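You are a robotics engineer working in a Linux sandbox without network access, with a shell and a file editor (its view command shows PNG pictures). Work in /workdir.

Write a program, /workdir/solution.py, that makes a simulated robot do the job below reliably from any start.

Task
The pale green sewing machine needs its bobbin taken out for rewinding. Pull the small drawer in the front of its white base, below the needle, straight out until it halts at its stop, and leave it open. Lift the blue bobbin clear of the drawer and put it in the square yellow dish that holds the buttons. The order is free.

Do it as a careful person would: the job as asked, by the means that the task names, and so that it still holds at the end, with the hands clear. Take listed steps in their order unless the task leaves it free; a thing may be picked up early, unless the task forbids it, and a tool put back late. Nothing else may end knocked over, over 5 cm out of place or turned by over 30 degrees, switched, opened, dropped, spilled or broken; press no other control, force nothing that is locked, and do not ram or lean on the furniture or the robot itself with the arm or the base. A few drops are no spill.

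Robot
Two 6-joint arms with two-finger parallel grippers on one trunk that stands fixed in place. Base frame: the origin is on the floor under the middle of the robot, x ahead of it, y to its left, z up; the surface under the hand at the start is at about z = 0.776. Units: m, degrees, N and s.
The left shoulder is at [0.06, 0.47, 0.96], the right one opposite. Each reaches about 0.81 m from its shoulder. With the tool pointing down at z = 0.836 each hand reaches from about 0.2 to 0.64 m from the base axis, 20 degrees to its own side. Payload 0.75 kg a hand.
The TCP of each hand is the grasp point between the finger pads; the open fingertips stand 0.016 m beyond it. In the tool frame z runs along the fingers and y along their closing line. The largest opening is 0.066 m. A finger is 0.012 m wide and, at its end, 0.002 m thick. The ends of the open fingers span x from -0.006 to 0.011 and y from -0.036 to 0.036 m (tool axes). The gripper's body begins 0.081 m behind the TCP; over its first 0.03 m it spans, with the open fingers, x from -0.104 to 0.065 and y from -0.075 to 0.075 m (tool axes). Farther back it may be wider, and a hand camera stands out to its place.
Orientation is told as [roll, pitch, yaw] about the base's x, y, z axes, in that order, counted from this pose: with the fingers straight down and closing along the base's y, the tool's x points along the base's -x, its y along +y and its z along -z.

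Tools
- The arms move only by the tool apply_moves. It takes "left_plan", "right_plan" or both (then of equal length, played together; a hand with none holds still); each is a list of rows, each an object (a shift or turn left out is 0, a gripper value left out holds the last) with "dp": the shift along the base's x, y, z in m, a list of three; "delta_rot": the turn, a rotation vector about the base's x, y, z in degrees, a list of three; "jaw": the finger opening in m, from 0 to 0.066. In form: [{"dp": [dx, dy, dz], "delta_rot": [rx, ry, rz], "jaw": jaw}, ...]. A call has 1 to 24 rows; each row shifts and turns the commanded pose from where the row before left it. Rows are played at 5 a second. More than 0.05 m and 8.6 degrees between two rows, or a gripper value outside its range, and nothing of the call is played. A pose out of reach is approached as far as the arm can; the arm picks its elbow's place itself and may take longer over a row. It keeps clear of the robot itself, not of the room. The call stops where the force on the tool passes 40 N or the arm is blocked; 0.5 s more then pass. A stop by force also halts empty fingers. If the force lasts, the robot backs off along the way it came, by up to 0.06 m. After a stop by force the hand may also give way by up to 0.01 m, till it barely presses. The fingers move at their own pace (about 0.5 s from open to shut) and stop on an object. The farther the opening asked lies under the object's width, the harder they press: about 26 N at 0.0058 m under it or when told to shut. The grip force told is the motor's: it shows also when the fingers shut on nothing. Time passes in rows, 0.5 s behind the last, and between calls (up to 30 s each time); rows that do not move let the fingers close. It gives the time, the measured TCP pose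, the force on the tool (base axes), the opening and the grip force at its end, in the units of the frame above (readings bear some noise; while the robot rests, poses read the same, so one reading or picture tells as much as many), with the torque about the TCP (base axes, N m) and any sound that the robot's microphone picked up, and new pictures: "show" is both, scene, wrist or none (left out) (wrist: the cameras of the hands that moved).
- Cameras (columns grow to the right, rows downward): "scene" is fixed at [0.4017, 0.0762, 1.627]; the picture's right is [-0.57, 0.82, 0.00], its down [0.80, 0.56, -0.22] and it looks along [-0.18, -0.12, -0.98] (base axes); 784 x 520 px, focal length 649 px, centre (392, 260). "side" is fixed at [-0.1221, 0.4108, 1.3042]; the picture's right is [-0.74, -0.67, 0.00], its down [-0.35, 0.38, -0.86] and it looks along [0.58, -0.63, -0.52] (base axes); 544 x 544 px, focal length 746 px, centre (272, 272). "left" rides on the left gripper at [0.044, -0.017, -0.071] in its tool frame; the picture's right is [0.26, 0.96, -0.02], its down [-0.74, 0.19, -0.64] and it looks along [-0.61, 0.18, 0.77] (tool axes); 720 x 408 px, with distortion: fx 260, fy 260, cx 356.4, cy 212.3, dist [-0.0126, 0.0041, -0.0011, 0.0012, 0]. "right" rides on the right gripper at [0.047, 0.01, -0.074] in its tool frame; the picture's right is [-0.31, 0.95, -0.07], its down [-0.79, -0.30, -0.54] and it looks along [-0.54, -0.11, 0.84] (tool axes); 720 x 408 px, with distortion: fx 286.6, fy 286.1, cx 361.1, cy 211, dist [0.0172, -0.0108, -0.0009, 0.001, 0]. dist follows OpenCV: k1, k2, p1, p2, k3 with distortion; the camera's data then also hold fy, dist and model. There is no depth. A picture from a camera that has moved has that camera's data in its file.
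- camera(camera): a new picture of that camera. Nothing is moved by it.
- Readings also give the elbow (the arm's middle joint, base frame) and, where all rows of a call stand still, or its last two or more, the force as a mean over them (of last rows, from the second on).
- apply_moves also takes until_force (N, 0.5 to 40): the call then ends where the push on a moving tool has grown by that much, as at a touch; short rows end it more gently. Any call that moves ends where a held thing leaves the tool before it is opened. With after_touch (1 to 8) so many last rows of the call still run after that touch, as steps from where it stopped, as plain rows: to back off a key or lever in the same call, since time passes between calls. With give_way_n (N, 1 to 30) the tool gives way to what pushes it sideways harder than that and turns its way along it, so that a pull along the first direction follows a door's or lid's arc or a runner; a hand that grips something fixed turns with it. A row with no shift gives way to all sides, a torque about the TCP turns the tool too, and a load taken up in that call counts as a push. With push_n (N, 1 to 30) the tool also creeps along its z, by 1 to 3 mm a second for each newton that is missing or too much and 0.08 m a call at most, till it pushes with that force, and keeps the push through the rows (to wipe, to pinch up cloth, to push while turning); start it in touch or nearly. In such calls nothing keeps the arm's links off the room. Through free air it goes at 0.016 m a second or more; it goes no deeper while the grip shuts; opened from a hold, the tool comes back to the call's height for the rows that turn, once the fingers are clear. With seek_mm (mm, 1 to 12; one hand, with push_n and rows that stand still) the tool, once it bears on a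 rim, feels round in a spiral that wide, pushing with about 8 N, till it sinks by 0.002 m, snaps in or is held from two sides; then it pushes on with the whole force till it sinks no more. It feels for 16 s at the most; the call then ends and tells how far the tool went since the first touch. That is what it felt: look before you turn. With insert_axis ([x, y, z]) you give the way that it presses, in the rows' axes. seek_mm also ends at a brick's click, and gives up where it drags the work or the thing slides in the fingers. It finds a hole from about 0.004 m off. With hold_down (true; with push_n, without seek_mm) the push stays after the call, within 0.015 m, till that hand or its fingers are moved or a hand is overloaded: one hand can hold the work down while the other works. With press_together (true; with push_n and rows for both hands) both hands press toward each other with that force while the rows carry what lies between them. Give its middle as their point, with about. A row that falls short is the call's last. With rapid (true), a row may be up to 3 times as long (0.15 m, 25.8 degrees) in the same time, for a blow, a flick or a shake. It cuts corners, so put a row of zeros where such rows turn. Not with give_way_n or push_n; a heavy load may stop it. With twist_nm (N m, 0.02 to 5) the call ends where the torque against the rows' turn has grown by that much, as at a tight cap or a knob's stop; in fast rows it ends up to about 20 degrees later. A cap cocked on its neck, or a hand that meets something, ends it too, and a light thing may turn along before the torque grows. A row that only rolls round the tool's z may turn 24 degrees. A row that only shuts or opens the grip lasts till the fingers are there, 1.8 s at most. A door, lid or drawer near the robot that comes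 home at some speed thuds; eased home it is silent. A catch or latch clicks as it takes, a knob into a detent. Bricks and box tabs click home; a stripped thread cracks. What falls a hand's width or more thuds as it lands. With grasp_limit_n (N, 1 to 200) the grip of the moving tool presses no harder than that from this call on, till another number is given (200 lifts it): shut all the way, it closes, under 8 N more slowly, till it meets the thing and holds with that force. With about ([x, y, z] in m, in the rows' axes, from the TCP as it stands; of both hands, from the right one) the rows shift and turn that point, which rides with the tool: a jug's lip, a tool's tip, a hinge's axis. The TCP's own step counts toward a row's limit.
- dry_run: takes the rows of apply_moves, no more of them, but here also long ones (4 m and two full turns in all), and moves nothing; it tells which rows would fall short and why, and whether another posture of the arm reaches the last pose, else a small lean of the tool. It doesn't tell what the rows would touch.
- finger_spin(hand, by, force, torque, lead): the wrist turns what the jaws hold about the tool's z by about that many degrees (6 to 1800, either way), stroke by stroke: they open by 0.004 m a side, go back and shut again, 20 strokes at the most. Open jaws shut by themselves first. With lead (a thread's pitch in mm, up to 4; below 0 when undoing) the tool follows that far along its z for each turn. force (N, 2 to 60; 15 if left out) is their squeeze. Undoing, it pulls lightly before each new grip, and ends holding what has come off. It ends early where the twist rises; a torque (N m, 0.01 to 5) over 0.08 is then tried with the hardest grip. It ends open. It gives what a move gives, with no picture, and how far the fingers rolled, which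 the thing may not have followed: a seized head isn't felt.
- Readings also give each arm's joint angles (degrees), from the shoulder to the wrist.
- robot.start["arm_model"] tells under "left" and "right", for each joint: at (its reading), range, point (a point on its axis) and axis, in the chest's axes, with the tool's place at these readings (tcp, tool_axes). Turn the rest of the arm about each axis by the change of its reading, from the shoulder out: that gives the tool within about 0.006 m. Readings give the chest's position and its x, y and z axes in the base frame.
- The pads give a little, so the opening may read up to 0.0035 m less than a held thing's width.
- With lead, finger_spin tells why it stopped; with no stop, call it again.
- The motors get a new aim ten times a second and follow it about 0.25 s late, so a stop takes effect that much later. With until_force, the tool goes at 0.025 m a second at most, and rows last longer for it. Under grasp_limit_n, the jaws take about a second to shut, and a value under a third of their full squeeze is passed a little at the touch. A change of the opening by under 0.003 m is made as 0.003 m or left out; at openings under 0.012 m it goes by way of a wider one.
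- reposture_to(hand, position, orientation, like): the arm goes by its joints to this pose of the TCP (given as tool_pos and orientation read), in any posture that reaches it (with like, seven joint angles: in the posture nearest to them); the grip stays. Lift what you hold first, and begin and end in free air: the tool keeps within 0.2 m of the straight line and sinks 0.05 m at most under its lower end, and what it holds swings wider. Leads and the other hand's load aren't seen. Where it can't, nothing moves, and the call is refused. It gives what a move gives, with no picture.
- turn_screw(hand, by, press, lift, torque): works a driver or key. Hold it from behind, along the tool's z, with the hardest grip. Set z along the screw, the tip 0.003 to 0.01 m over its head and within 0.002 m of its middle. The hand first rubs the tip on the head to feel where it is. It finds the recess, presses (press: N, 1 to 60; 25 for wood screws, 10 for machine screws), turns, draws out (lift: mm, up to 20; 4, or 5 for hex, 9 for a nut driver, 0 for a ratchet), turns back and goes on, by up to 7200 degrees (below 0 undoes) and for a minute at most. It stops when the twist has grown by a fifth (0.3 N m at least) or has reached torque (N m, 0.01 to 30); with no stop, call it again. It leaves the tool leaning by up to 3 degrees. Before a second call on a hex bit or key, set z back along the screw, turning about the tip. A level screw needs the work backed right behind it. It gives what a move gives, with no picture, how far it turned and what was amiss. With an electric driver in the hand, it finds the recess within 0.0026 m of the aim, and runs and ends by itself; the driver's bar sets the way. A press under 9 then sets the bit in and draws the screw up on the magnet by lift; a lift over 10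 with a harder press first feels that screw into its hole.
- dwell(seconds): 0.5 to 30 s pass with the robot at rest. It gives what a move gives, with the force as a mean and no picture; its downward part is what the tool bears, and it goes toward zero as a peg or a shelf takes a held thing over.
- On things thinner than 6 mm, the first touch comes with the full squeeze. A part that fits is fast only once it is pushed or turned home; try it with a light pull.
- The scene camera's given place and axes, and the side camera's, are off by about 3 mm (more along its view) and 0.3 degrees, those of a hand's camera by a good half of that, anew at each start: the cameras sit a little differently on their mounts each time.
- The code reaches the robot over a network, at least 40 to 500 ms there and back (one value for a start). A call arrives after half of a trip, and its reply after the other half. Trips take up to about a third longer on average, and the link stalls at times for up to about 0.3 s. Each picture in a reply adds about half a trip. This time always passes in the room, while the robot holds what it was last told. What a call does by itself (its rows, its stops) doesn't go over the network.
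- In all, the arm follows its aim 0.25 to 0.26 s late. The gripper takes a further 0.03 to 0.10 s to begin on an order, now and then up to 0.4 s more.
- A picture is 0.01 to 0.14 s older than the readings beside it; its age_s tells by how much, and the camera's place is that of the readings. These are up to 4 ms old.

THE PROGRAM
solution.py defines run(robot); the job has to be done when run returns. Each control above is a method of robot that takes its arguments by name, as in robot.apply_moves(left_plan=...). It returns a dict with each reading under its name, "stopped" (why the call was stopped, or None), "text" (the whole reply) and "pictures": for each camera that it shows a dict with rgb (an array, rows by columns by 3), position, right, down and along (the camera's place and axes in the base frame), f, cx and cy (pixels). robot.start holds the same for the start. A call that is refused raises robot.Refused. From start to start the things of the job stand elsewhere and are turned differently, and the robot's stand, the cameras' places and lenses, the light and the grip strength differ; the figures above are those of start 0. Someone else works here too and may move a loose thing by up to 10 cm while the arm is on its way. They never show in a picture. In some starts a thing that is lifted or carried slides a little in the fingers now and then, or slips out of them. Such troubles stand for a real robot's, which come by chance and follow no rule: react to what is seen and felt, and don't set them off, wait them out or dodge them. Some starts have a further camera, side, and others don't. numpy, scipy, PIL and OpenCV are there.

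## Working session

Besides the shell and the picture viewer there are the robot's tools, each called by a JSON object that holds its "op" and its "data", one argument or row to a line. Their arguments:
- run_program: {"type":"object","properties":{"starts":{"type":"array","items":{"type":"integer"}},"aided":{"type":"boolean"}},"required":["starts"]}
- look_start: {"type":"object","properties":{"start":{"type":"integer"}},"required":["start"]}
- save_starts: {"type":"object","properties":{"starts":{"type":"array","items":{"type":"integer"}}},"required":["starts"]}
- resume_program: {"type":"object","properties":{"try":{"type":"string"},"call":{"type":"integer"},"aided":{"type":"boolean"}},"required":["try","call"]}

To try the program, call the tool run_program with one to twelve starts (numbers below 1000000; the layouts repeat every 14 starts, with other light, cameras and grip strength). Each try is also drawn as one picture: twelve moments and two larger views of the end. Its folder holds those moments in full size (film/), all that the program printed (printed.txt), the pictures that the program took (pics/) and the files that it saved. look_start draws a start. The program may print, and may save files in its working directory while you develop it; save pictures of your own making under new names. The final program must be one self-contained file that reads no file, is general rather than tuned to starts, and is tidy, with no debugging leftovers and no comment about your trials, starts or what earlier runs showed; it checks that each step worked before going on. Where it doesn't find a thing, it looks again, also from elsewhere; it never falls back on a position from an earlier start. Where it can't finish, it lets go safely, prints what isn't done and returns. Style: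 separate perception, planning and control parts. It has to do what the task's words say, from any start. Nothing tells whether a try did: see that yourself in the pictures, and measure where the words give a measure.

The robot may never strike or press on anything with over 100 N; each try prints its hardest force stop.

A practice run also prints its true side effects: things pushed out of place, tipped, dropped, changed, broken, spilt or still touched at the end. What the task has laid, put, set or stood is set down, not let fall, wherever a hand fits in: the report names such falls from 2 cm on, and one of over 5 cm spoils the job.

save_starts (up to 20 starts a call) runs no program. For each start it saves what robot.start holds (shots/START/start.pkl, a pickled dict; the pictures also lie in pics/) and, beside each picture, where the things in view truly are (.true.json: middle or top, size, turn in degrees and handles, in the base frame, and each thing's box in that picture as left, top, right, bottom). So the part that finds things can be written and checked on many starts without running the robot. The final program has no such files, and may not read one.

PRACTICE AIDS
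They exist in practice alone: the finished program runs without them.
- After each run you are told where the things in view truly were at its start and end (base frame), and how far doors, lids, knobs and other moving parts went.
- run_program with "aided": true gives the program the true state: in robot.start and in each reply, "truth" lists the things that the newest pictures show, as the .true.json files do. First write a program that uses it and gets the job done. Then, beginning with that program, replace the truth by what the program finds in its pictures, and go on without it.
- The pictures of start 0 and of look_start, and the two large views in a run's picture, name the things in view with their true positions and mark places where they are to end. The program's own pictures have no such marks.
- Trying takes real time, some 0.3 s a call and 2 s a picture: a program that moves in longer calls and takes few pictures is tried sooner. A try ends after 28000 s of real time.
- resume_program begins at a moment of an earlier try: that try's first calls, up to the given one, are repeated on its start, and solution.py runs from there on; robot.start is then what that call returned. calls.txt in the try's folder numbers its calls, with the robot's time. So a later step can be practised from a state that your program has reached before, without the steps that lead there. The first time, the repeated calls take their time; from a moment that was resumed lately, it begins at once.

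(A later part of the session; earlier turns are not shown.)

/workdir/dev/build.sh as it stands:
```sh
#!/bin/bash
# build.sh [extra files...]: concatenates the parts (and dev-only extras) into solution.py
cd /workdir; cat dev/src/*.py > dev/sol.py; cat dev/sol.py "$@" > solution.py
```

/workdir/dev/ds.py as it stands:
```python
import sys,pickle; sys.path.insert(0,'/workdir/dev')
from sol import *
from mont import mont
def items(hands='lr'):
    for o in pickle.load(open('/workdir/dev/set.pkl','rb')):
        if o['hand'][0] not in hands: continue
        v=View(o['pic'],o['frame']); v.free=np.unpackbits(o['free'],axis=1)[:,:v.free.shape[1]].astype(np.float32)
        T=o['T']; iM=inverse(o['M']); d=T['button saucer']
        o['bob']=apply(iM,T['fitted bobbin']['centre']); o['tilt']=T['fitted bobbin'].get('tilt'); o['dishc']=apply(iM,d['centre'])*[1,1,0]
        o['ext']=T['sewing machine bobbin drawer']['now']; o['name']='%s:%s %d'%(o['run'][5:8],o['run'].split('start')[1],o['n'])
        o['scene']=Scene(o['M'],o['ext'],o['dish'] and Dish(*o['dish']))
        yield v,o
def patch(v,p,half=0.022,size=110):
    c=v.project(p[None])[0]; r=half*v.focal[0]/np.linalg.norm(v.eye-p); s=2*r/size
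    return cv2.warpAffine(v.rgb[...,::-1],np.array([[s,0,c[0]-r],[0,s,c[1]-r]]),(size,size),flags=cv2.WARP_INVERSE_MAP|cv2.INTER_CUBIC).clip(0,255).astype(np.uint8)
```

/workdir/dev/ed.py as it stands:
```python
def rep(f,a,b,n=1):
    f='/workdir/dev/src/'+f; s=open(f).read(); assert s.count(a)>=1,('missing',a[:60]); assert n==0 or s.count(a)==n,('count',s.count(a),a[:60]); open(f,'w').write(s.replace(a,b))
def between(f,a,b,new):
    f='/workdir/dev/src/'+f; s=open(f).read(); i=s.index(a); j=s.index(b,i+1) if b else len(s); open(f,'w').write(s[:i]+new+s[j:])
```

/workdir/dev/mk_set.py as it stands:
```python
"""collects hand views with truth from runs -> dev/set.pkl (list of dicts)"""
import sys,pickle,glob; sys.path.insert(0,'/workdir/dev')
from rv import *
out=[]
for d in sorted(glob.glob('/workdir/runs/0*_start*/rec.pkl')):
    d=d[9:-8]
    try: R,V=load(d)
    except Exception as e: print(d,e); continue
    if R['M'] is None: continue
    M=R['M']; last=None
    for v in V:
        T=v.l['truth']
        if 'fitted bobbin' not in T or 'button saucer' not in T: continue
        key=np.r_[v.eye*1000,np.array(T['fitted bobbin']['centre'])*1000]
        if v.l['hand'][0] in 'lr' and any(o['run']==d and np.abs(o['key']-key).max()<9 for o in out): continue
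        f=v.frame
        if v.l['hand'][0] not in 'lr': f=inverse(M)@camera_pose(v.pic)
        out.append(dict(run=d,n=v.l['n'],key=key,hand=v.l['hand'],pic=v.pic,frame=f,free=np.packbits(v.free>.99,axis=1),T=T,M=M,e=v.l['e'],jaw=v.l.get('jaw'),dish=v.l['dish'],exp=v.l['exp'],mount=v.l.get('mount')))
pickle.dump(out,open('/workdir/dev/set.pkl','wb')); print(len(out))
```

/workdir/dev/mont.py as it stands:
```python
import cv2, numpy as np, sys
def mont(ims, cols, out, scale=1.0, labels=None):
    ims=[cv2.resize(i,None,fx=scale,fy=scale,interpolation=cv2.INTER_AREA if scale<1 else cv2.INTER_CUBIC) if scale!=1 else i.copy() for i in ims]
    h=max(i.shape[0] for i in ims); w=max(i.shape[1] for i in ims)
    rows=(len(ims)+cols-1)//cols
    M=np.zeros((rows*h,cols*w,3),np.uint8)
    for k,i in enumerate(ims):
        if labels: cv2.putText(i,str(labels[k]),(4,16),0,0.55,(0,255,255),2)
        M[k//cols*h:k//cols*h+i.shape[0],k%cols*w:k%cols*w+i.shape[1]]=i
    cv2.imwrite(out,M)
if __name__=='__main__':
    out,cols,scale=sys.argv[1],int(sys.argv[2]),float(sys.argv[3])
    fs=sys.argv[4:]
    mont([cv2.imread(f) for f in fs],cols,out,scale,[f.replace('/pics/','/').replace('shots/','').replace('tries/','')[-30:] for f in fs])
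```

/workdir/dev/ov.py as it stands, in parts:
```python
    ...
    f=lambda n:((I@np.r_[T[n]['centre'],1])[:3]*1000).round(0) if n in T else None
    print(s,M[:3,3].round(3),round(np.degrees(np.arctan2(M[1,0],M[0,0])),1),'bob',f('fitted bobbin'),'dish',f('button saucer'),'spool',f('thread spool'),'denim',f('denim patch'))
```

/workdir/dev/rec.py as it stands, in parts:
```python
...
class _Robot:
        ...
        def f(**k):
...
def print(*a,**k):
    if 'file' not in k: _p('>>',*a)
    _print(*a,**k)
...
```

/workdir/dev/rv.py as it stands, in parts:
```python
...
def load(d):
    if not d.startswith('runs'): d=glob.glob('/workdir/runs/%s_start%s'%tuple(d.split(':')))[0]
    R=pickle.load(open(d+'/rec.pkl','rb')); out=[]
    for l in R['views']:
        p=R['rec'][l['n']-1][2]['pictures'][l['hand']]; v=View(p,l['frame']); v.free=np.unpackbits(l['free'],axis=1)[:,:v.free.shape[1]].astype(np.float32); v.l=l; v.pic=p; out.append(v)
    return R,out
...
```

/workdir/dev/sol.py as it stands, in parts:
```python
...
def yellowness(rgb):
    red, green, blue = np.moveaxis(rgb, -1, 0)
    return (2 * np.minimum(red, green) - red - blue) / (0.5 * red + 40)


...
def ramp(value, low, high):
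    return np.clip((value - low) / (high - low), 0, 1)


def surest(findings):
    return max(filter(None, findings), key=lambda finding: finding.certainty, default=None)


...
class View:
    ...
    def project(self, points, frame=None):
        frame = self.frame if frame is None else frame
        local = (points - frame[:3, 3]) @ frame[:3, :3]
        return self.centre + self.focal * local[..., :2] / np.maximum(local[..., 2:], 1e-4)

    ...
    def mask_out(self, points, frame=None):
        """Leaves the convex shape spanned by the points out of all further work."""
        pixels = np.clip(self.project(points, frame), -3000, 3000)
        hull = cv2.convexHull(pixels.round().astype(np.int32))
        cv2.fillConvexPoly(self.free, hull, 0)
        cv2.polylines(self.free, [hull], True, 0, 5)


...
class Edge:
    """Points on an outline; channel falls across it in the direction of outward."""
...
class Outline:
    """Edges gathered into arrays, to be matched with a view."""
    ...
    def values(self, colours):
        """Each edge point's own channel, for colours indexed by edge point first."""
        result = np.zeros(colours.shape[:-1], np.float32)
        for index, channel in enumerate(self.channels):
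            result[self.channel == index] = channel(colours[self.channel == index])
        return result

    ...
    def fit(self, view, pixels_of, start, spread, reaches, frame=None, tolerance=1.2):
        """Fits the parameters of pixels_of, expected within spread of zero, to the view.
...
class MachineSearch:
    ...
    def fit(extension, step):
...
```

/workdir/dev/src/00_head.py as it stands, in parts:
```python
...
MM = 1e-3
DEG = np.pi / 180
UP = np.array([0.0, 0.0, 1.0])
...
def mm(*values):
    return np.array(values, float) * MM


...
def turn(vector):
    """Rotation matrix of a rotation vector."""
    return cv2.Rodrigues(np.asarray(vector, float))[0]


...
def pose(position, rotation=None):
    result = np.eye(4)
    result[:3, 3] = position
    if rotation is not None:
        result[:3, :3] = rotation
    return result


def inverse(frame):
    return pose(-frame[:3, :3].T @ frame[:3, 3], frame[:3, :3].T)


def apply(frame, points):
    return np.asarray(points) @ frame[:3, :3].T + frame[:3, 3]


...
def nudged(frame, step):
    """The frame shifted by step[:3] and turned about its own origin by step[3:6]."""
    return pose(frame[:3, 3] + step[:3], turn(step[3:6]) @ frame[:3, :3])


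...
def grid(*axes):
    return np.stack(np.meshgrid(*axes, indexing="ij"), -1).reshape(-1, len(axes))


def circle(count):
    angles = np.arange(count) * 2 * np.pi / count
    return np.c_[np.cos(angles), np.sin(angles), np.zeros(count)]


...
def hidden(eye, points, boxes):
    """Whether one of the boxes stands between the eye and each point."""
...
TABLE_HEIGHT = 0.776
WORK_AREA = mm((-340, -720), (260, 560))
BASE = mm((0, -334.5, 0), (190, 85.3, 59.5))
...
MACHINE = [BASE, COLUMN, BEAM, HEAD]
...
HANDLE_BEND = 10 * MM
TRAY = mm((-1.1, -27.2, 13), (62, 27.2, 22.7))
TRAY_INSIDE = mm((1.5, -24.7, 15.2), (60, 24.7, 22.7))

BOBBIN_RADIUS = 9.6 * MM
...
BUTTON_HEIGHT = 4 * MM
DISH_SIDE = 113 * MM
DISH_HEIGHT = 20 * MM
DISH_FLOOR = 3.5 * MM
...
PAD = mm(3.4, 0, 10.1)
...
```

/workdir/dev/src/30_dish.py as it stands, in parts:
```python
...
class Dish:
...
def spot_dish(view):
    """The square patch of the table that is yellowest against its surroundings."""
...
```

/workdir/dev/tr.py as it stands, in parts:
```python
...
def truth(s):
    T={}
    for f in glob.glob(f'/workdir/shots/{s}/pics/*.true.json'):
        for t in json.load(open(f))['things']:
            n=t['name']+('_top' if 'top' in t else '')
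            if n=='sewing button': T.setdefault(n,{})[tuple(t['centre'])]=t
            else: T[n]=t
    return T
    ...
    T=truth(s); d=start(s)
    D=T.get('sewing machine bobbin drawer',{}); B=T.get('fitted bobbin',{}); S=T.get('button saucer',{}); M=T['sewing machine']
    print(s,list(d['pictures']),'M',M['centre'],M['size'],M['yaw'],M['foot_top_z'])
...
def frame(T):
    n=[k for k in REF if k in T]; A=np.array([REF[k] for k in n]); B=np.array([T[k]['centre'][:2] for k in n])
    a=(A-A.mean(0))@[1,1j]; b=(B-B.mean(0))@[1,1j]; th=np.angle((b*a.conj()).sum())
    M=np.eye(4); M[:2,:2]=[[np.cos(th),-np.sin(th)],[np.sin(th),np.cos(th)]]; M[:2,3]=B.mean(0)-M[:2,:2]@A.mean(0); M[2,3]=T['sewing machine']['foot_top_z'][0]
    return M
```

```bash
cd /workdir
python3 - <<'E'
import sys; sys.path.insert(0,'dev')
from ed import *
between('30_dish.py','def spot_dish',None,'''def spot_dish(view):
    """The placing of the dish on the table that best explains the yellow in the view."""
    cell = 4 * MM
    xs, ys = (np.arange(low, high, cell) for low, high in WORK_AREA.T)
    places = grid(xs, ys, [0]).reshape(len(xs), len(ys), 3)

    def level(height):
        colours, shown = view.colours(places + UP * height)
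        shown &= ~hidden(view.eye, places + UP * height, MACHINE)
        return np.float32(np.dstack([yellowness(colours), shown]))

    def at(offset, image):
        shift = np.array([[1, 0, -offset[1] / cell], [0, 1, -offset[0] / cell]])
        return cv2.warpAffine(np.float32(image), shift, image.shape[1::-1])

    def evidence(image, outward):
        inner, outer = at(outward * -6 * MM, image), at(outward * 6 * MM, image)
        edge = ramp((inner - outer)[..., 0], 0.04, 0.2) * ramp(inner[..., 0], 0.12, 0.3)
        return (edge - 0.35) * (inner[..., 1] + outer[..., 1] > 1.9)

    foot, rim = level(0), level(DISH_HEIGHT)
    not_yellow = rim[..., 1] * ramp(rim[..., 0], 0.25, 0.1)
    spots = []
    for yaw in np.arange(0, 90, 9) * DEG:
        score = 0
        for outward in circle(4) @ turn(UP * yaw).T:
            shows_wall = (view.eye - places) @ outward > 0
            side = (np.where(shows_wall, evidence(foot, outward), evidence(rim, outward))
                    - 0.5 * at(outward * -14 * MM, not_yellow))
            score += np.mean([at(DISH_SIDE * (outward / 2 + share * np.cross(UP, outward)), side)
                              for share in np.linspace(-0.38, 0.38, 13)], 0)
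        middle = places.reshape(-1, 3)[score.argmax()]
        spots.append(Dish(pose(middle, turn(UP * yaw)), DISH_SIDE, score.max()))
    return surest(spots)


def fit_dish(view, dish):
    """Fits the dish's place, turn and size to its outline, or gives None if that doesn't fit."""
    edges = []
    shares = np.linspace(-0.38, 0.38, 25)
    for outward in circle(4) @ dish.frame[:3, :3].T:
        along = np.cross(UP, outward)
        foot = dish.middle + dish.side * (outward / 2 + np.outer(shares, along))
        height = 0 if outward @ (view.eye - foot[0]) > 0 else DISH_HEIGHT
        edges.append(Edge(foot + UP * height, along, outward, yellowness))
    outline = Outline(edges)
    local = apply(inverse(dish.frame), outline.points)
    zoom = max(0.8 * MM * view.focal[0] / np.linalg.norm(view.eye - dish.middle), 1)

    def frame_of(x):
        return nudged(dish.frame, np.r_[x[:2], 0, 0, 0, x[2]])

    x, on_edge, shown = outline.fit(
        view, lambda x: view.project(apply(frame_of(x), local * [1 + x[3], 1 + x[3], 1])),
        np.zeros(4), np.r_[mm(8, 8), 6 * DEG, 0.02], zoom * np.array([14, 10, 7, 5, 4]),
        tolerance=2.5 * zoom)
    shown &= ~hidden(view.eye, outline.points, MACHINE)
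    each_way = on_edge.reshape(2, 2, -1).sum((0, 2))
    view.dbg = on_edge.sum(), shown.sum(), each_way.min(), frame_of(x)[:3, 3]
    if each_way.min() < 4 or on_edge.sum() < max(0.6 * shown.sum(), 22):
        return None
    return Dish(frame_of(x), dish.side * (1 + x[3]), on_edge.mean())


def find_dish(view):
    """The yellow dish with things in it, with a free place on its floor, or None."""
    rough = spot_dish(view)
    dish = fit_dish(view, rough) if rough.certainty > 0.4 else None
    if dish is None:
        return None
    steps = np.arange(-38, 39) * MM
    local = grid(steps, steps, [DISH_FLOOR]).reshape(len(steps), -1, 3)
    colours, shown = view.colours(apply(dish.frame, local + UP * BUTTON_HEIGHT / 2))
    if shown.mean() < 0.3:
        return None
    yellow = yellowness(colours)
    taken = shown & (yellow < 0.4 * np.percentile(yellow[shown], 70))
    if not 0.02 < taken[shown].mean() < 0.6:
        return None
    room = np.minimum(cv2.distanceTransform(np.uint8(~taken), cv2.DIST_L2, 5) * MM, 18 * MM)
    off_middle = np.linalg.norm(local[..., :2], axis=-1)
    merit = np.where(off_middle < 30 * MM, room - 0.4 * off_middle, -1)
    dish.free_spot = apply(dish.frame, local.reshape(-1, 3)[merit.argmax()])
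    return dish
''')
E
dev/build.sh dev/rec.py; cat > dev/t_dish2.py <<'E'
from ds import *
rows=[]
for v,o in items(sys.argv[1]):
    c=o['dishc']; t=o['T']['button saucer']; side=t['size'][0]
    if o['bob'][2]>.032 and o['jaw']: v.mask_out(PAD+grid(*[mm(-11,11)]*3),o['mount'])
    F=pose(c,o['M'][:3,:3].T@turn(UP*t['yaw']*DEG))
    P=apply(F,grid(*[np.linspace(-.5,.5,12)*side]*2,[.012])); vis=(v.colours(P)[1]&~hidden(v.eye,P,MACHINE)).mean()
    r=spot_dish(v); v.dbg=(0,0,0,c+9); import sol; sd=sol.spot_dish; sol.spot_dish=lambda v:r; f=find_dish(v); sol.spot_dish=sd
    rows.append((vis,o['name'],r.certainty,np.linalg.norm(r.middle-c)*1e3,*v.dbg[:3],np.linalg.norm(v.dbg[3]-c)*1e3,f is not None,np.linalg.norm(f.free_spot-f.middle-UP*DISH_FLOOR)*1e3 if f else -1,np.linalg.norm(v.eye-c)*1e3,'HELD'*int(o['bob'][2]>.032)))
rows.sort(key=lambda r:-r[0])
for r in rows:
    if (r[0]>.35 and not r[8]) or (r[8] and (r[7]>7 or r[9]>6)): print('vis %.2f %s rough c%.2f e%.0f fit %d/%d min %d e%.1f %s spot %.0f dist %.0f %s'%r)
print(sum(r[0]>.35 for r in rows),sum(r[8] for r in rows),len(rows),'false rough',sorted([round(float(r[2]),2) for r in rows if r[3]>30])[-8:])
E
python3 dev/t_dish2.py lr > /tmp/o1 & python3 dev/t_dish2.py s > /tmp/o2; cat dev/t_dish.py; wait; cat /tmp/o1 /tmp/o2
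```

```text
import sys,time,pickle; sys.path.insert(0,'/workdir/dev')
from tr import truth,start,frame; from sol import *; from mont import mont
np.set_printoptions(suppress=True,precision=0,linewidth=200)
E={}
for s in range(60):
    T=truth(s); d=start(s); M=frame(T)
    if 'button saucer' not in T: continue
    c=apply(inverse(M),T['button saucer']['centre']); out=[]
    for cam in ('scene','side','left','right'):
        v=View(d['pictures'][cam],inverse(M)@camera_pose(d['pictures'][cam])); t=time.time()
        D=find_dish(v); t=time.time()-t; r=spot_dish(v)
        if D is None: 
            if cam in('scene','side'): out.append('%s none(%.2f %.0f)'%(cam,r.certainty,np.linalg.norm((r.middle-c)[:2])/MM))
            continue
        e=np.linalg.norm((D.middle-c)[:2])/MM; e2=np.linalg.norm((D.free_spot-c)[:2])/MM; E.setdefault(cam,[]).append((e,e2,r.certainty*100,D.certainty*100))
        if max(e,e2)>(14 if cam[0]=='s' else 35): out.append('%s %.0f %.0f c%.2f %.2f'%(cam,e,e2,r.certainty,D.certainty))
    if out: print(s,out)
for k,v in E.items(): print(k,len(v),np.percentile(v,[0,10,50,90],axis=0).T)
print(t)
vis 1.00 009:2 68 rough c1.98 e1 fit 73/100 min 23 e3.2 True spot 23 dist 247 
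vis 0.82 010:8 51 rough c0.83 e36 fit 40/43 min 18 e32.3 True spot 0 dist 126 HELD
vis 0.75 010:10 64 rough c1.06 e2 fit 52/52 min 12 e7.7 True spot 21 dist 135 
vis 0.74 010:3 62 rough c0.30 e6 fit 0/0 min 0 e15588.5 False spot -1 dist 245 
vis 0.74 010:6 70 rough c1.08 e6 fit 49/54 min 17 e4.1 True spot 24 dist 127 
vis 0.74 010:9 54 rough c1.05 e3 fit 53/53 min 14 e2.1 True spot 24 dist 132 
vis 0.73 009:2 65 rough c0.96 e1 fit 55/55 min 26 e0.9 True spot 29 dist 134 
vis 0.72 010:1 77 rough c1.48 e1 fit 69/69 min 32 e2.2 True spot 13 dist 154 
vis 0.70 010:10 54 rough c1.00 e4 fit 47/47 min 3 e5.6 False spot -1 dist 137 HELD
vis 0.65 010:12 103 rough c0.66 e13 fit 33/42 min 13 e14.2 True spot 0 dist 189 
vis 0.58 010:3 95 rough c0.26 e3 fit 0/0 min 0 e15588.5 False spot -1 dist 183 
vis 0.56 010:3 79 rough c0.80 e3 fit 47/47 min 23 e3.8 True spot 25 dist 173 
vis 0.56 010:4 146 rough c0.99 e10 fit 44/44 min 8 e8.2 True spot 3 dist 246 
vis 0.51 010:1 11 rough c0.85 e5 fit 34/34 min 0 e4.5 False spot -1 dist 402 
vis 0.49 010:3 82 rough c0.58 e3 fit 37/37 min 16 e4.4 True spot 27 dist 156 
vis 0.38 010:12 13 rough c0.67 e12 fit 32/32 min 16 e14.8 False spot -1 dist 198 
vis 0.37 010:8 9 rough c0.50 e48 fit 18/29 min 4 e45.9 False spot -1 dist 282 
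vis 0.36 010:0 38 rough c0.56 e12 fit 21/25 min 8 e7.2 False spot -1 dist 256 
48 41 191 false rough [0.46, 0.46, 0.48, 0.49, 0.5, 0.52, 0.64, 0.83]
vis 1.00 010:7 5 rough c0.29 e11 fit 0/0 min 0 e15588.5 False spot -1 dist 896 
vis 1.00 010:7 6 rough c0.56 e8 fit 100/100 min 50 e7.6 True spot 1 dist 928 
vis 0.41 010:8 52 rough c1.30 e6 fit 51/51 min 25 e5.4 False spot -1 dist 846 HELD
vis 0.24 010:12 63 rough c0.67 e65 fit 32/50 min 7 e68.7 True spot 0 dist 819 HELD
21 20 40 false rough [0.0, 0.0, 0.0, 0.0, 0.19, 0.47, 0.59, 0.67]
```

```bash
cd /workdir; cat > dev/tmp.py <<'E'
from ds import *
from ov3 import dots
ims=[];lab=[]
want=sys.argv[1:]
for v,o in items('lrs'):
    if o['name'] in want:
        im=v.rgb[...,::-1].astype(np.uint8).copy(); r=spot_dish(v); t=o['T']['button saucer']
        F=pose(o['dishc'],o['M'][:3,:3].T@turn(UP*t['yaw']*DEG))
        for fr,col in((r.frame,(0,0,255)),(F,(0,255,0))):
            for z in(0,.02): cv2.polylines(im,[v.project(apply(fr,circle(8)[1::2]*.08+UP*z)).clip(-3000,3000).astype(np.int32)],True,col,1)
        y=cv2.applyColorMap(np.uint8(ramp(yellowness(v.rgb),-.1,1)*255),cv2.COLORMAP_TURBO); y[v.free<.5]//=3
        f=lambda i:cv2.resize(i,None,fx=408/i.shape[0],fy=408/i.shape[0],interpolation=cv2.INTER_AREA)
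        ims+=[f(im),f(y)]; lab+=[o['name'],'']
        print(o['name'],[ (c.round(),round(float(yellowness(c)),2)) for c in v.colours(apply(F,mm((0,-30,3),(0,54,20),(0,70,0))))[0]])
mont(ims,4,'/workdir/dev/a.png',.6,lab)
E
python3 dev/tmp.py '010:8 51' '010:7 5' '010:3 62' '010:12 63'
```

```text
010:12 63 [(array([160., 145.,  44.], dtype=float32), 0.71), (array([147., 132.,  34.], dtype=float32), 0.73), (array([101.,  83.,  20.], dtype=float32), 0.48)]
010:3 62 [(array([224., 185., 111.], dtype=float32), 0.23), (array([199., 164.,  97.], dtype=float32), 0.23), (array([177., 183., 184.], dtype=float32), -0.05)]
010:7 5 [(array([153., 118.,  41.], dtype=float32), 0.35), (array([150., 115.,  43.], dtype=float32), 0.32), (array([112.,  68.,  48.], dtype=float32), -0.25)]
010:8 51 [(array([178., 158., 123.], dtype=float32), 0.12), (array([147., 105.,  39.], dtype=float32), 0.21), (array([173., 139.,  23.], dtype=float32), 0.65)]
```

View /workdir/dev/a.png

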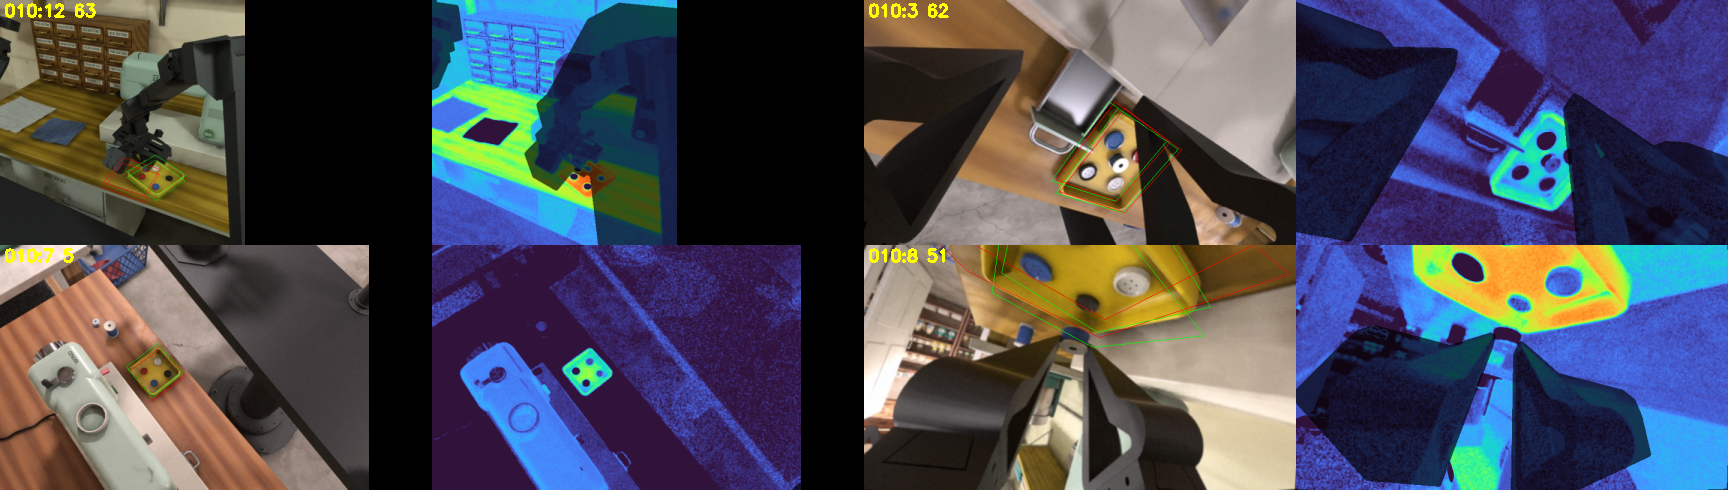

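```bash
cd /workdir; python3 - <<'E'
import sys; sys.path.insert(0,'dev')
from ed import *
between('30_dish.py','def spot_dish','    steps = np.arange(-38','''def spot_dish(view, height):
    """The placing of the dish on a level that best explains the yellow in the view."""
    cell = 4 * MM
    xs, ys = (np.arange(low, high, cell) for low, high in WORK_AREA.T)
    places = grid(xs, ys, [height]).reshape(len(xs), len(ys), 3)

    def from_above(points):
        colours, shown = view.colours(points)
        shown[shown] = ~hidden(view.eye, points[shown], MACHINE + [DRAWER_SPACE])
        return np.float32(np.dstack([np.maximum(yellowness(colours), 0), shown]))

    def at(offset, image):
        shift = np.array([[1, 0, -offset[1] / cell], [0, 1, -offset[0] / cell]])
        return cv2.warpAffine(image, shift, image.shape[1::-1])

    def evidence(image, outward):
        """For a wall at each place: its support, whether it shows, its yellow and the square."""
        inner, outer = at(outward * -6 * MM, image), at(outward * 6 * MM, image)
        yellow, shown = inner[..., :1], inner[..., 1:] + outer[..., 1:] > 1.9
        edge = ramp(yellow - outer[..., :1], 0.04, 0.16) * ramp(yellow, 0.08, 0.18)
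        return np.dstack([edge - 0.35, shown, yellow, yellow ** 2]) * shown

    foot, rim = from_above(places), from_above(places + UP * DISH_HEIGHT)
    spots = []
    for yaw in np.arange(0, 90, 9) * DEG:
        total = 0
        for outward in circle(4) @ turn(UP * yaw).T:
            shows_wall = (view.eye - places) @ outward[:, None] > 0
            side = np.where(shows_wall, evidence(foot, outward), evidence(rim, outward))
            for share in np.linspace(-0.4, 0.4, 10):
                total += at(DISH_SIDE * (outward / 2 + share * np.cross(UP, outward)), side) / 10
        support, shown, yellow, square = np.moveaxis(total, -1, 0)
        uneven = np.sqrt(np.maximum(square * shown / (yellow ** 2 + 1e-6) - 1, 0))
        score = support * ramp(uneven, 0.7, 0.15) - 10 * abs(height)
        middle = places.reshape(-1, 3)[score.argmax()]
        spots.append(Dish(pose(middle, turn(UP * yaw)), DISH_SIDE, score.max()))
    return surest(spots)


def fit_dish(view, dish):
    """Fits the dish's place, turn and size to its outline, or gives None if that doesn't fit."""
    edges = []
    shares = np.linspace(-0.42, 0.42, 25)
    for outward in circle(4) @ dish.frame[:3, :3].T:
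        along = np.cross(UP, outward)
        foot = dish.middle + dish.side * (outward / 2 + np.outer(shares, along))
        height = 0 if outward @ (view.eye - foot[0]) > 0 else DISH_HEIGHT
        edges.append(Edge(foot + UP * height, along, outward, yellowness))
    outline = Outline(edges)
    local = apply(inverse(dish.frame), outline.points)
    zoom = max(0.8 * MM * view.focal[0] / np.linalg.norm(view.eye - dish.middle), 1)

    def frame_of(x):
        return nudged(dish.frame, np.r_[x[:3], UP * x[3]])

    x, on_edge, shown = outline.fit(
        view, lambda x: view.project(apply(frame_of(x), local * (1 + x[4]))), np.zeros(5),
        np.r_[mm(8, 8, 1), 6 * DEG, 0.015], zoom * np.array([14, 10, 7, 5, 4]),
        tolerance=2.5 * zoom)
    shown &= ~hidden(view.eye, outline.points, MACHINE + [DRAWER_SPACE])
    each_way = (on_edge & shown).reshape(2, 2, -1).sum((0, 2))
    view.dbg = each_way.sum(), shown.sum(), each_way.min(), frame_of(x)[:3, 3]
    if each_way.min() < 4 or each_way.sum() < max(0.7 * shown.sum(), 25):
        return None
    return Dish(frame_of(x), dish.side * (1 + x[4]), on_edge.mean())


def find_dish(view, heights=(0.0,)):
    """The yellow dish with things in it, with a free place on its floor, or None.

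    heights are the levels at which the table may seem to be, from the view's pose.
    """
    rough = surest(spot_dish(view, height) for height in heights)
    dish = fit_dish(view, rough) if rough.certainty > 0.45 else None
    if dish is None:
        return None
''')
rep('00_head.py','TRAY_INSIDE = mm((1.5, -24.7, 15.2), (60, 24.7, 22.7))\n','TRAY_INSIDE = mm((1.5, -24.7, 15.2), (63, 24.7, 22.7))\nDRAWER_SPACE = mm((-80, -30, 10), (0, 30, 45))\n')
rep('00_head.py','TRAY = mm((-1.1, -27.2, 13), (62, 27.2, 22.7))','TRAY = mm((-1.1, -27.2, 13), (65.5, 27.2, 22.7))')
rep('00_head.py','WORK_AREA = mm((-340, -720), (260, 560))','WORK_AREA = mm((-280, -640), (240, 480))')
E
dev/build.sh dev/rec.py; sed -i 's/r=spot_dish(v); v.dbg/r=surest(spot_dish(v,h) for h in (mm(-6,0,6) if o["jaw"] else [0])); v.dbg/; s/lambda v:r/lambda v,h:r/; s/np.linalg.norm(v.dbg\[3\]-c)/np.linalg.norm((v.dbg[3]-c)[:2])/; s/or r\[9\]>6))/or (r[9]>6 and "H" in r[11])))/; s/.HELD.\*int(o\[.bob.\]\[2\]>.032)/"HELD"*int(o["bob"][2]>.032)+" z%.0f"%(v.dbg[3][2]*1e3)/' dev/t_dish2.py; sed -i 's/r=spot_dish(v)/r=spot_dish(v,0)/' dev/t_dish.py
(python3 dev/t_dish2.py lr > /tmp/o1 2>&1 &  python3 dev/t_dish2.py s > /tmp/o2 2>&1; python3 dev/t_dish.py >/tmp/o3 2>&1; wait); cat /tmp/o1 /tmp/o2 /tmp/o3
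```

```text
vis 1.00 009:2 68 rough c2.08 e11 fit 62/85 min 13 e9.8 True spot 24 dist 247  z-6
vis 0.82 010:8 51 rough c0.98 e16 fit 54/54 min 23 e12.5 True spot 0 dist 126 HELD z-7
vis 0.80 010:12 100 rough c1.23 e12 fit 53/66 min 24 e15.1 True spot 0 dist 209  z-7
vis 0.74 010:3 62 rough c0.88 e8 fit 37/41 min 12 e8.9 True spot 18 dist 245  z-7
vis 0.69 010:8 60 rough c1.28 e14 fit 52/52 min 25 e15.3 True spot 5 dist 311  z-6
vis 0.65 010:12 103 rough c0.84 e13 fit 31/41 min 11 e14.3 True spot 0 dist 189  z0
vis 0.64 010:0 35 rough c1.09 e11 fit 42/46 min 21 e12.1 True spot 0 dist 268  z-6
vis 0.56 010:4 146 rough c1.03 e10 fit 44/44 min 9 e8.2 True spot 3 dist 246  z0
vis 0.53 010:0 61 rough c1.08 e11 fit 44/44 min 19 e9.2 True spot 0 dist 231  z-6
vis 0.53 010:12 61 rough c0.87 e14 fit 35/35 min 0 e13.9 False spot -1 dist 146 HELD z0
vis 0.51 010:1 11 rough c0.80 e5 fit 32/32 min 0 e4.9 False spot -1 dist 402  z-0
vis 0.44 010:0 63 rough c0.92 e13 fit 39/39 min 14 e9.9 True spot 0 dist 220  z-6
vis 0.38 010:12 13 rough c0.82 e15 fit 34/34 min 17 e19.5 False spot -1 dist 198  z-6
vis 0.37 010:8 9 rough c0.56 e16 fit 20/22 min 0 e11.2 False spot -1 dist 282  z-0
vis 0.36 010:0 38 rough c0.64 e6 fit 20/25 min 7 e7.1 False spot -1 dist 256  z0
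vis 0.36 010:0 115 rough c0.83 e11 fit 35/35 min 14 e9.9 True spot 0 dist 218  z-6
vis 0.00 010:5 75 rough c0.78 e323 fit 40/43 min 19 e322.0 True spot 0 dist 268  z-0
vis 0.00 010:5 77 rough c0.82 e323 fit 37/43 min 17 e322.1 True spot 1 dist 264  z-0
48 45 191 false rough [0.61, 0.64, 0.66, 0.66, 0.68, 0.78, 0.81, 0.82]
vis 1.00 010:7 6 rough c0.40 e9 fit 0/0 min 0 e12727.9 False spot -1 dist 928  z9000
vis 0.41 010:8 52 rough c1.30 e6 fit 48/52 min 23 e7.0 False spot -1 dist 846 HELD z-0
21 19 40 false rough [0.0, 0.0, 0.0, 0.23, 0.46, 0.59, 0.65, 0.66]
0 ['scene none(0.36 39)']
1 ['side none(0.27 761)']
3 ['scene 53 47 c1.16 0.43']
6 ['side none(0.01 199)']
7 ['side none(0.43 9)']
8 ['scene none(0.57 322)']
10 ['side none(0.36 2)']
14 ['side 15 15 c2.04 1.00']
17 ['side none(0.50 98)']
23 ['side none(0.29 235)']
24 ['scene none(0.19 7)']
26 ['left 45 45 c1.33 0.50']
27 ['side none(1.46 5)']
29 ['scene none(0.32 62)']
33 ['scene none(0.04 14)']
34 ['scene none(0.29 6)']
37 ['scene none(-0.00 488)']
40 ['scene none(0.00 532)']
45 ['side none(0.54 302)']
52 ['side none(0.06 152)']
54 ['side none(-0.00 532)']
56 ['scene none(0.00 500)']
57 ['scene none(0.92 338)', 'side 49 51 c1.23 0.72']
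side 50 [[  1.   2.   5.  10.]
 [  1.   2.   5.  10.]
 [ 91. 140. 237. 260.]
 [ 72.  78. 100. 100.]]
left 25 [[  3.   6.  14.  27.]
 [  5.   6.  14.  27.]
 [ 66.  87. 135. 214.]
 [ 37.  42.  65.  95.]]
right 55 [[  3.   7.  12.  31.]
 [  3.   7.  12.  31.]
 [ 61. 134. 207. 259.]
 [ 51.  64.  98. 100.]]
scene 50 [[  0.   1.   4.  10.]
 [  0.   1.   4.  10.]
 [ 46. 100. 234. 259.]
 [ 43.  84. 100. 100.]]
0.45709657669067383
```

```bash
cd /workdir; sed -i 's/r=spot_dish(v)/r=spot_dish(v,0)/' dev/tmp.py; python3 dev/tmp.py '010:5 75' '010:7 6' '010:12 100' '010:0 35'
```

```text
010:0 35 [(array([254., 240., 138.], dtype=float32), 0.53), (array([188., 152.,  31.], dtype=float32), 0.64), (array([176., 142.,  21.], dtype=float32), 0.69)]
010:12 100 [(array([217., 186.,  69.], dtype=float32), 0.57), (array([0., 0., 0.], dtype=float32), 0.0), (array([0., 0., 0.], dtype=float32), 0.0)]
010:5 75 [(array([0., 0., 0.], dtype=float32), 0.0), (array([0., 0., 0.], dtype=float32), 0.0), (array([0., 0., 0.], dtype=float32), 0.0)]
010:7 6 [(array([156., 124.,  40.], dtype=float32), 0.45), (array([144., 112.,  33.], dtype=float32), 0.4), (array([130.,  79.,  50.], dtype=float32), -0.21)]
```

View /workdir/dev/a.png

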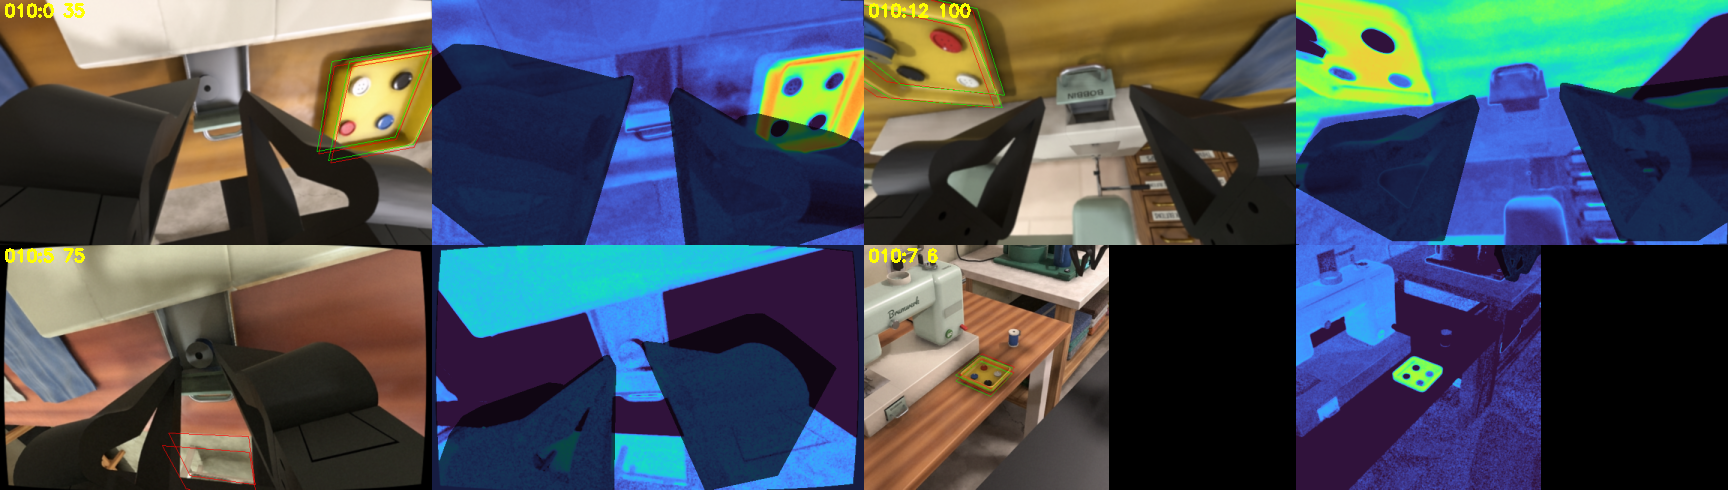

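```bash
cd /workdir; cat > dev/tmp2.py <<'E'
from tr import *
for s in range(0,28):
    T=truth(s); d=T.get('button saucer'); M=np.linalg.inv(frame(T))
    if d:
        c=(M@np.r_[d['centre'],1])[:2]*1e3
        B=[np.round(np.linalg.norm(np.subtract(b,d['centre'])[:2])*1e3) for b in T.get('sewing button',{})]
        sp=T.get('thread spool')
        print(s,d['size'],c.round(),[int(b) for b in B],[b['size'][0] for b in T.get('sewing button',{}).values()],sp and ((M@np.r_[sp['centre'],1])[:3]*1e3).round(),T['sewing machine']['size'])
E
python3 dev/tmp2.py; python3 - <<'E'
import pickle
print({(o['run'][-7:],tuple(o['T']['fitted bobbin']['size'])) for o in pickle.load(open('/workdir/dev/set.pkl','rb'))})
E
```

```text
0 [0.113, 0.113, 0.022] [ -83. -180.] [34, 37, 36, 35] [0.02, 0.02, 0.02, 0.02] None [0.42, 0.19, 0.284]
1 [0.115, 0.115, 0.021] [ -81. -320.] [37, 36, 35, 37] [0.023, 0.023, 0.023, 0.023] [ -60. -435.   22.] [0.42, 0.19, 0.284]
2 [0.111, 0.111, 0.021] [-103.  -92.] [36, 36, 34, 36] [0.021, 0.021, 0.021, 0.021] None [0.42, 0.19, 0.284]
3 [0.111, 0.111, 0.019] [-70. -99.] [36, 35, 34, 36] [0.023, 0.023, 0.023, 0.023] [ -59. -435.   14.] [0.42, 0.19, 0.284]
4 [0.116, 0.116, 0.021] [-103. -120.] [37, 35, 36, 37] [0.022, 0.022, 0.022, 0.022] None [0.42, 0.19, 0.284]
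5 [0.119, 0.119, 0.021] [ -82. -262.] [38, 36, 38, 38] [0.022, 0.022, 0.022, 0.022] None [0.42, 0.19, 0.284]
6 [0.11, 0.11, 0.02] [-103. -221.] [34, 36, 34, 34] [0.022, 0.022, 0.022, 0.022] None [0.42, 0.19, 0.284]
7 [0.106, 0.106, 0.021] [ -85. -251.] [34, 33, 33, 34] [0.021, 0.021, 0.021, 0.021] [ -59. -435.   24.] [0.42, 0.19, 0.284]
8 [0.11, 0.11, 0.02] [ -74. -216.] [33, 35, 35, 35] [0.023, 0.023, 0.023, 0.023] [ -59. -435.   21.] [0.42, 0.19, 0.284]
9 [0.117, 0.117, 0.019] [-102. -185.] [37, 37, 35, 38] [0.024, 0.024, 0.024, 0.024] [ -59. -435.   14.] [0.42, 0.19, 0.284]
10 [0.116, 0.116, 0.019] [ -98. -239.] [36, 37, 37, 35] [0.022, 0.022, 0.022, 0.022] None [0.42, 0.19, 0.284]
11 [0.115, 0.115, 0.019] [-102. -161.] [38, 36, 35, 37] [0.021, 0.021, 0.021, 0.021] [ -59. -435.   14.] [0.42, 0.19, 0.284]
12 [0.115, 0.115, 0.019] [ -93. -142.] [37, 35, 35, 37] [0.021, 0.021, 0.021, 0.021] [ -59. -435.   13.] [0.42, 0.19, 0.284]
13 [0.116, 0.116, 0.019] [ -95. -170.] [37, 37, 37, 35] [0.021, 0.021, 0.021, 0.021] [ -58. -435.   23.] [0.42, 0.19, 0.284]
14 [0.113, 0.113, 0.022] [ -83. -180.] [34, 36, 37, 35] [0.02, 0.02, 0.02, 0.02] [ -59. -435.   15.] [0.42, 0.19, 0.284]
15 [0.115, 0.115, 0.021] [ -81. -320.] [37, 36, 35, 37] [0.023, 0.023, 0.023, 0.023] [ -60. -434.   22.] [0.42, 0.19, 0.284]
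16 [0.111, 0.111, 0.021] [-103.  -92.] [36, 36, 34, 36] [0.021, 0.021, 0.021, 0.021] [ -58. -435.   22.] [0.42, 0.19, 0.284]
17 [0.111, 0.111, 0.019] [-70. -99.] [35, 36, 36, 34] [0.023, 0.023, 0.023, 0.023] [ -59. -435.   14.] [0.42, 0.19, 0.284]
18 [0.116, 0.116, 0.021] [-103. -120.] [37, 36, 35, 37] [0.022, 0.022, 0.022, 0.022] [ -59. -435.   22.] [0.42, 0.19, 0.284]
19 [0.119, 0.119, 0.021] [ -82. -262.] [38, 36, 38, 38] [0.022, 0.022, 0.022, 0.022] [ -59. -435.   22.] [0.42, 0.19, 0.284]
20 [0.11, 0.11, 0.02] [-103. -221.] [34, 36, 34, 34] [0.022, 0.022, 0.022, 0.022] None [0.42, 0.19, 0.284]
21 [0.106, 0.106, 0.021] [ -85. -251.] [34, 33, 32, 34] [0.021, 0.021, 0.021, 0.021] [ -59. -435.   24.] [0.42, 0.19, 0.284]
22 [0.11, 0.11, 0.02] [ -74. -216.] [33, 35, 35, 35] [0.023, 0.023, 0.023, 0.023] [ -59. -435.   21.] [0.42, 0.19, 0.284]
23 [0.117, 0.117, 0.019] [-102. -185.] [35, 38, 37, 37] [0.024, 0.024, 0.024, 0.024] [ -59. -435.   14.] [0.42, 0.19, 0.284]
24 [0.116, 0.116, 0.019] [ -98. -239.] [37, 36, 35, 37] [0.022, 0.022, 0.022, 0.022] [ -59. -435.   21.] [0.42, 0.19, 0.284]
25 [0.115, 0.115, 0.019] [-102. -161.] [35, 37, 37, 36] [0.021, 0.021, 0.021, 0.021] None [0.42, 0.19, 0.284]
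26 [0.115, 0.115, 0.019] [ -92. -142.] [37, 35, 35, 37] [0.021, 0.021, 0.021, 0.021] [ -59. -435.   13.] [0.42, 0.19, 0.284]
27 [0.116, 0.116, 0.019] [ -95. -170.] [37, 37, 37, 35] [0.021, 0.021, 0.021, 0.021] [ -58. -435.   23.] [0.42, 0.19, 0.284]
{('_start0', (0.019, 0.019, 0.012)), ('start10', (0.019, 0.019, 0.012)), ('_start4', (0.019, 0.019, 0.012)), ('_start2', (0.019, 0.019, 0.012)), ('_start3', (0.019, 0.019, 0.012)), ('_start6', (0.019, 0.019, 0.012)), ('_start8', (0.019, 0.019, 0.012)), ('_start7', (0.019, 0.019, 0.012)), ('_start9', (0.019, 0.019, 0.012)), ('_start5', (0.019, 0.019, 0.012)), ('start12', (0.019, 0.019, 0.012)), ('_start1', (0.019, 0.019, 0.012)), ('start11', (0.019, 0.019, 0.012))}
```

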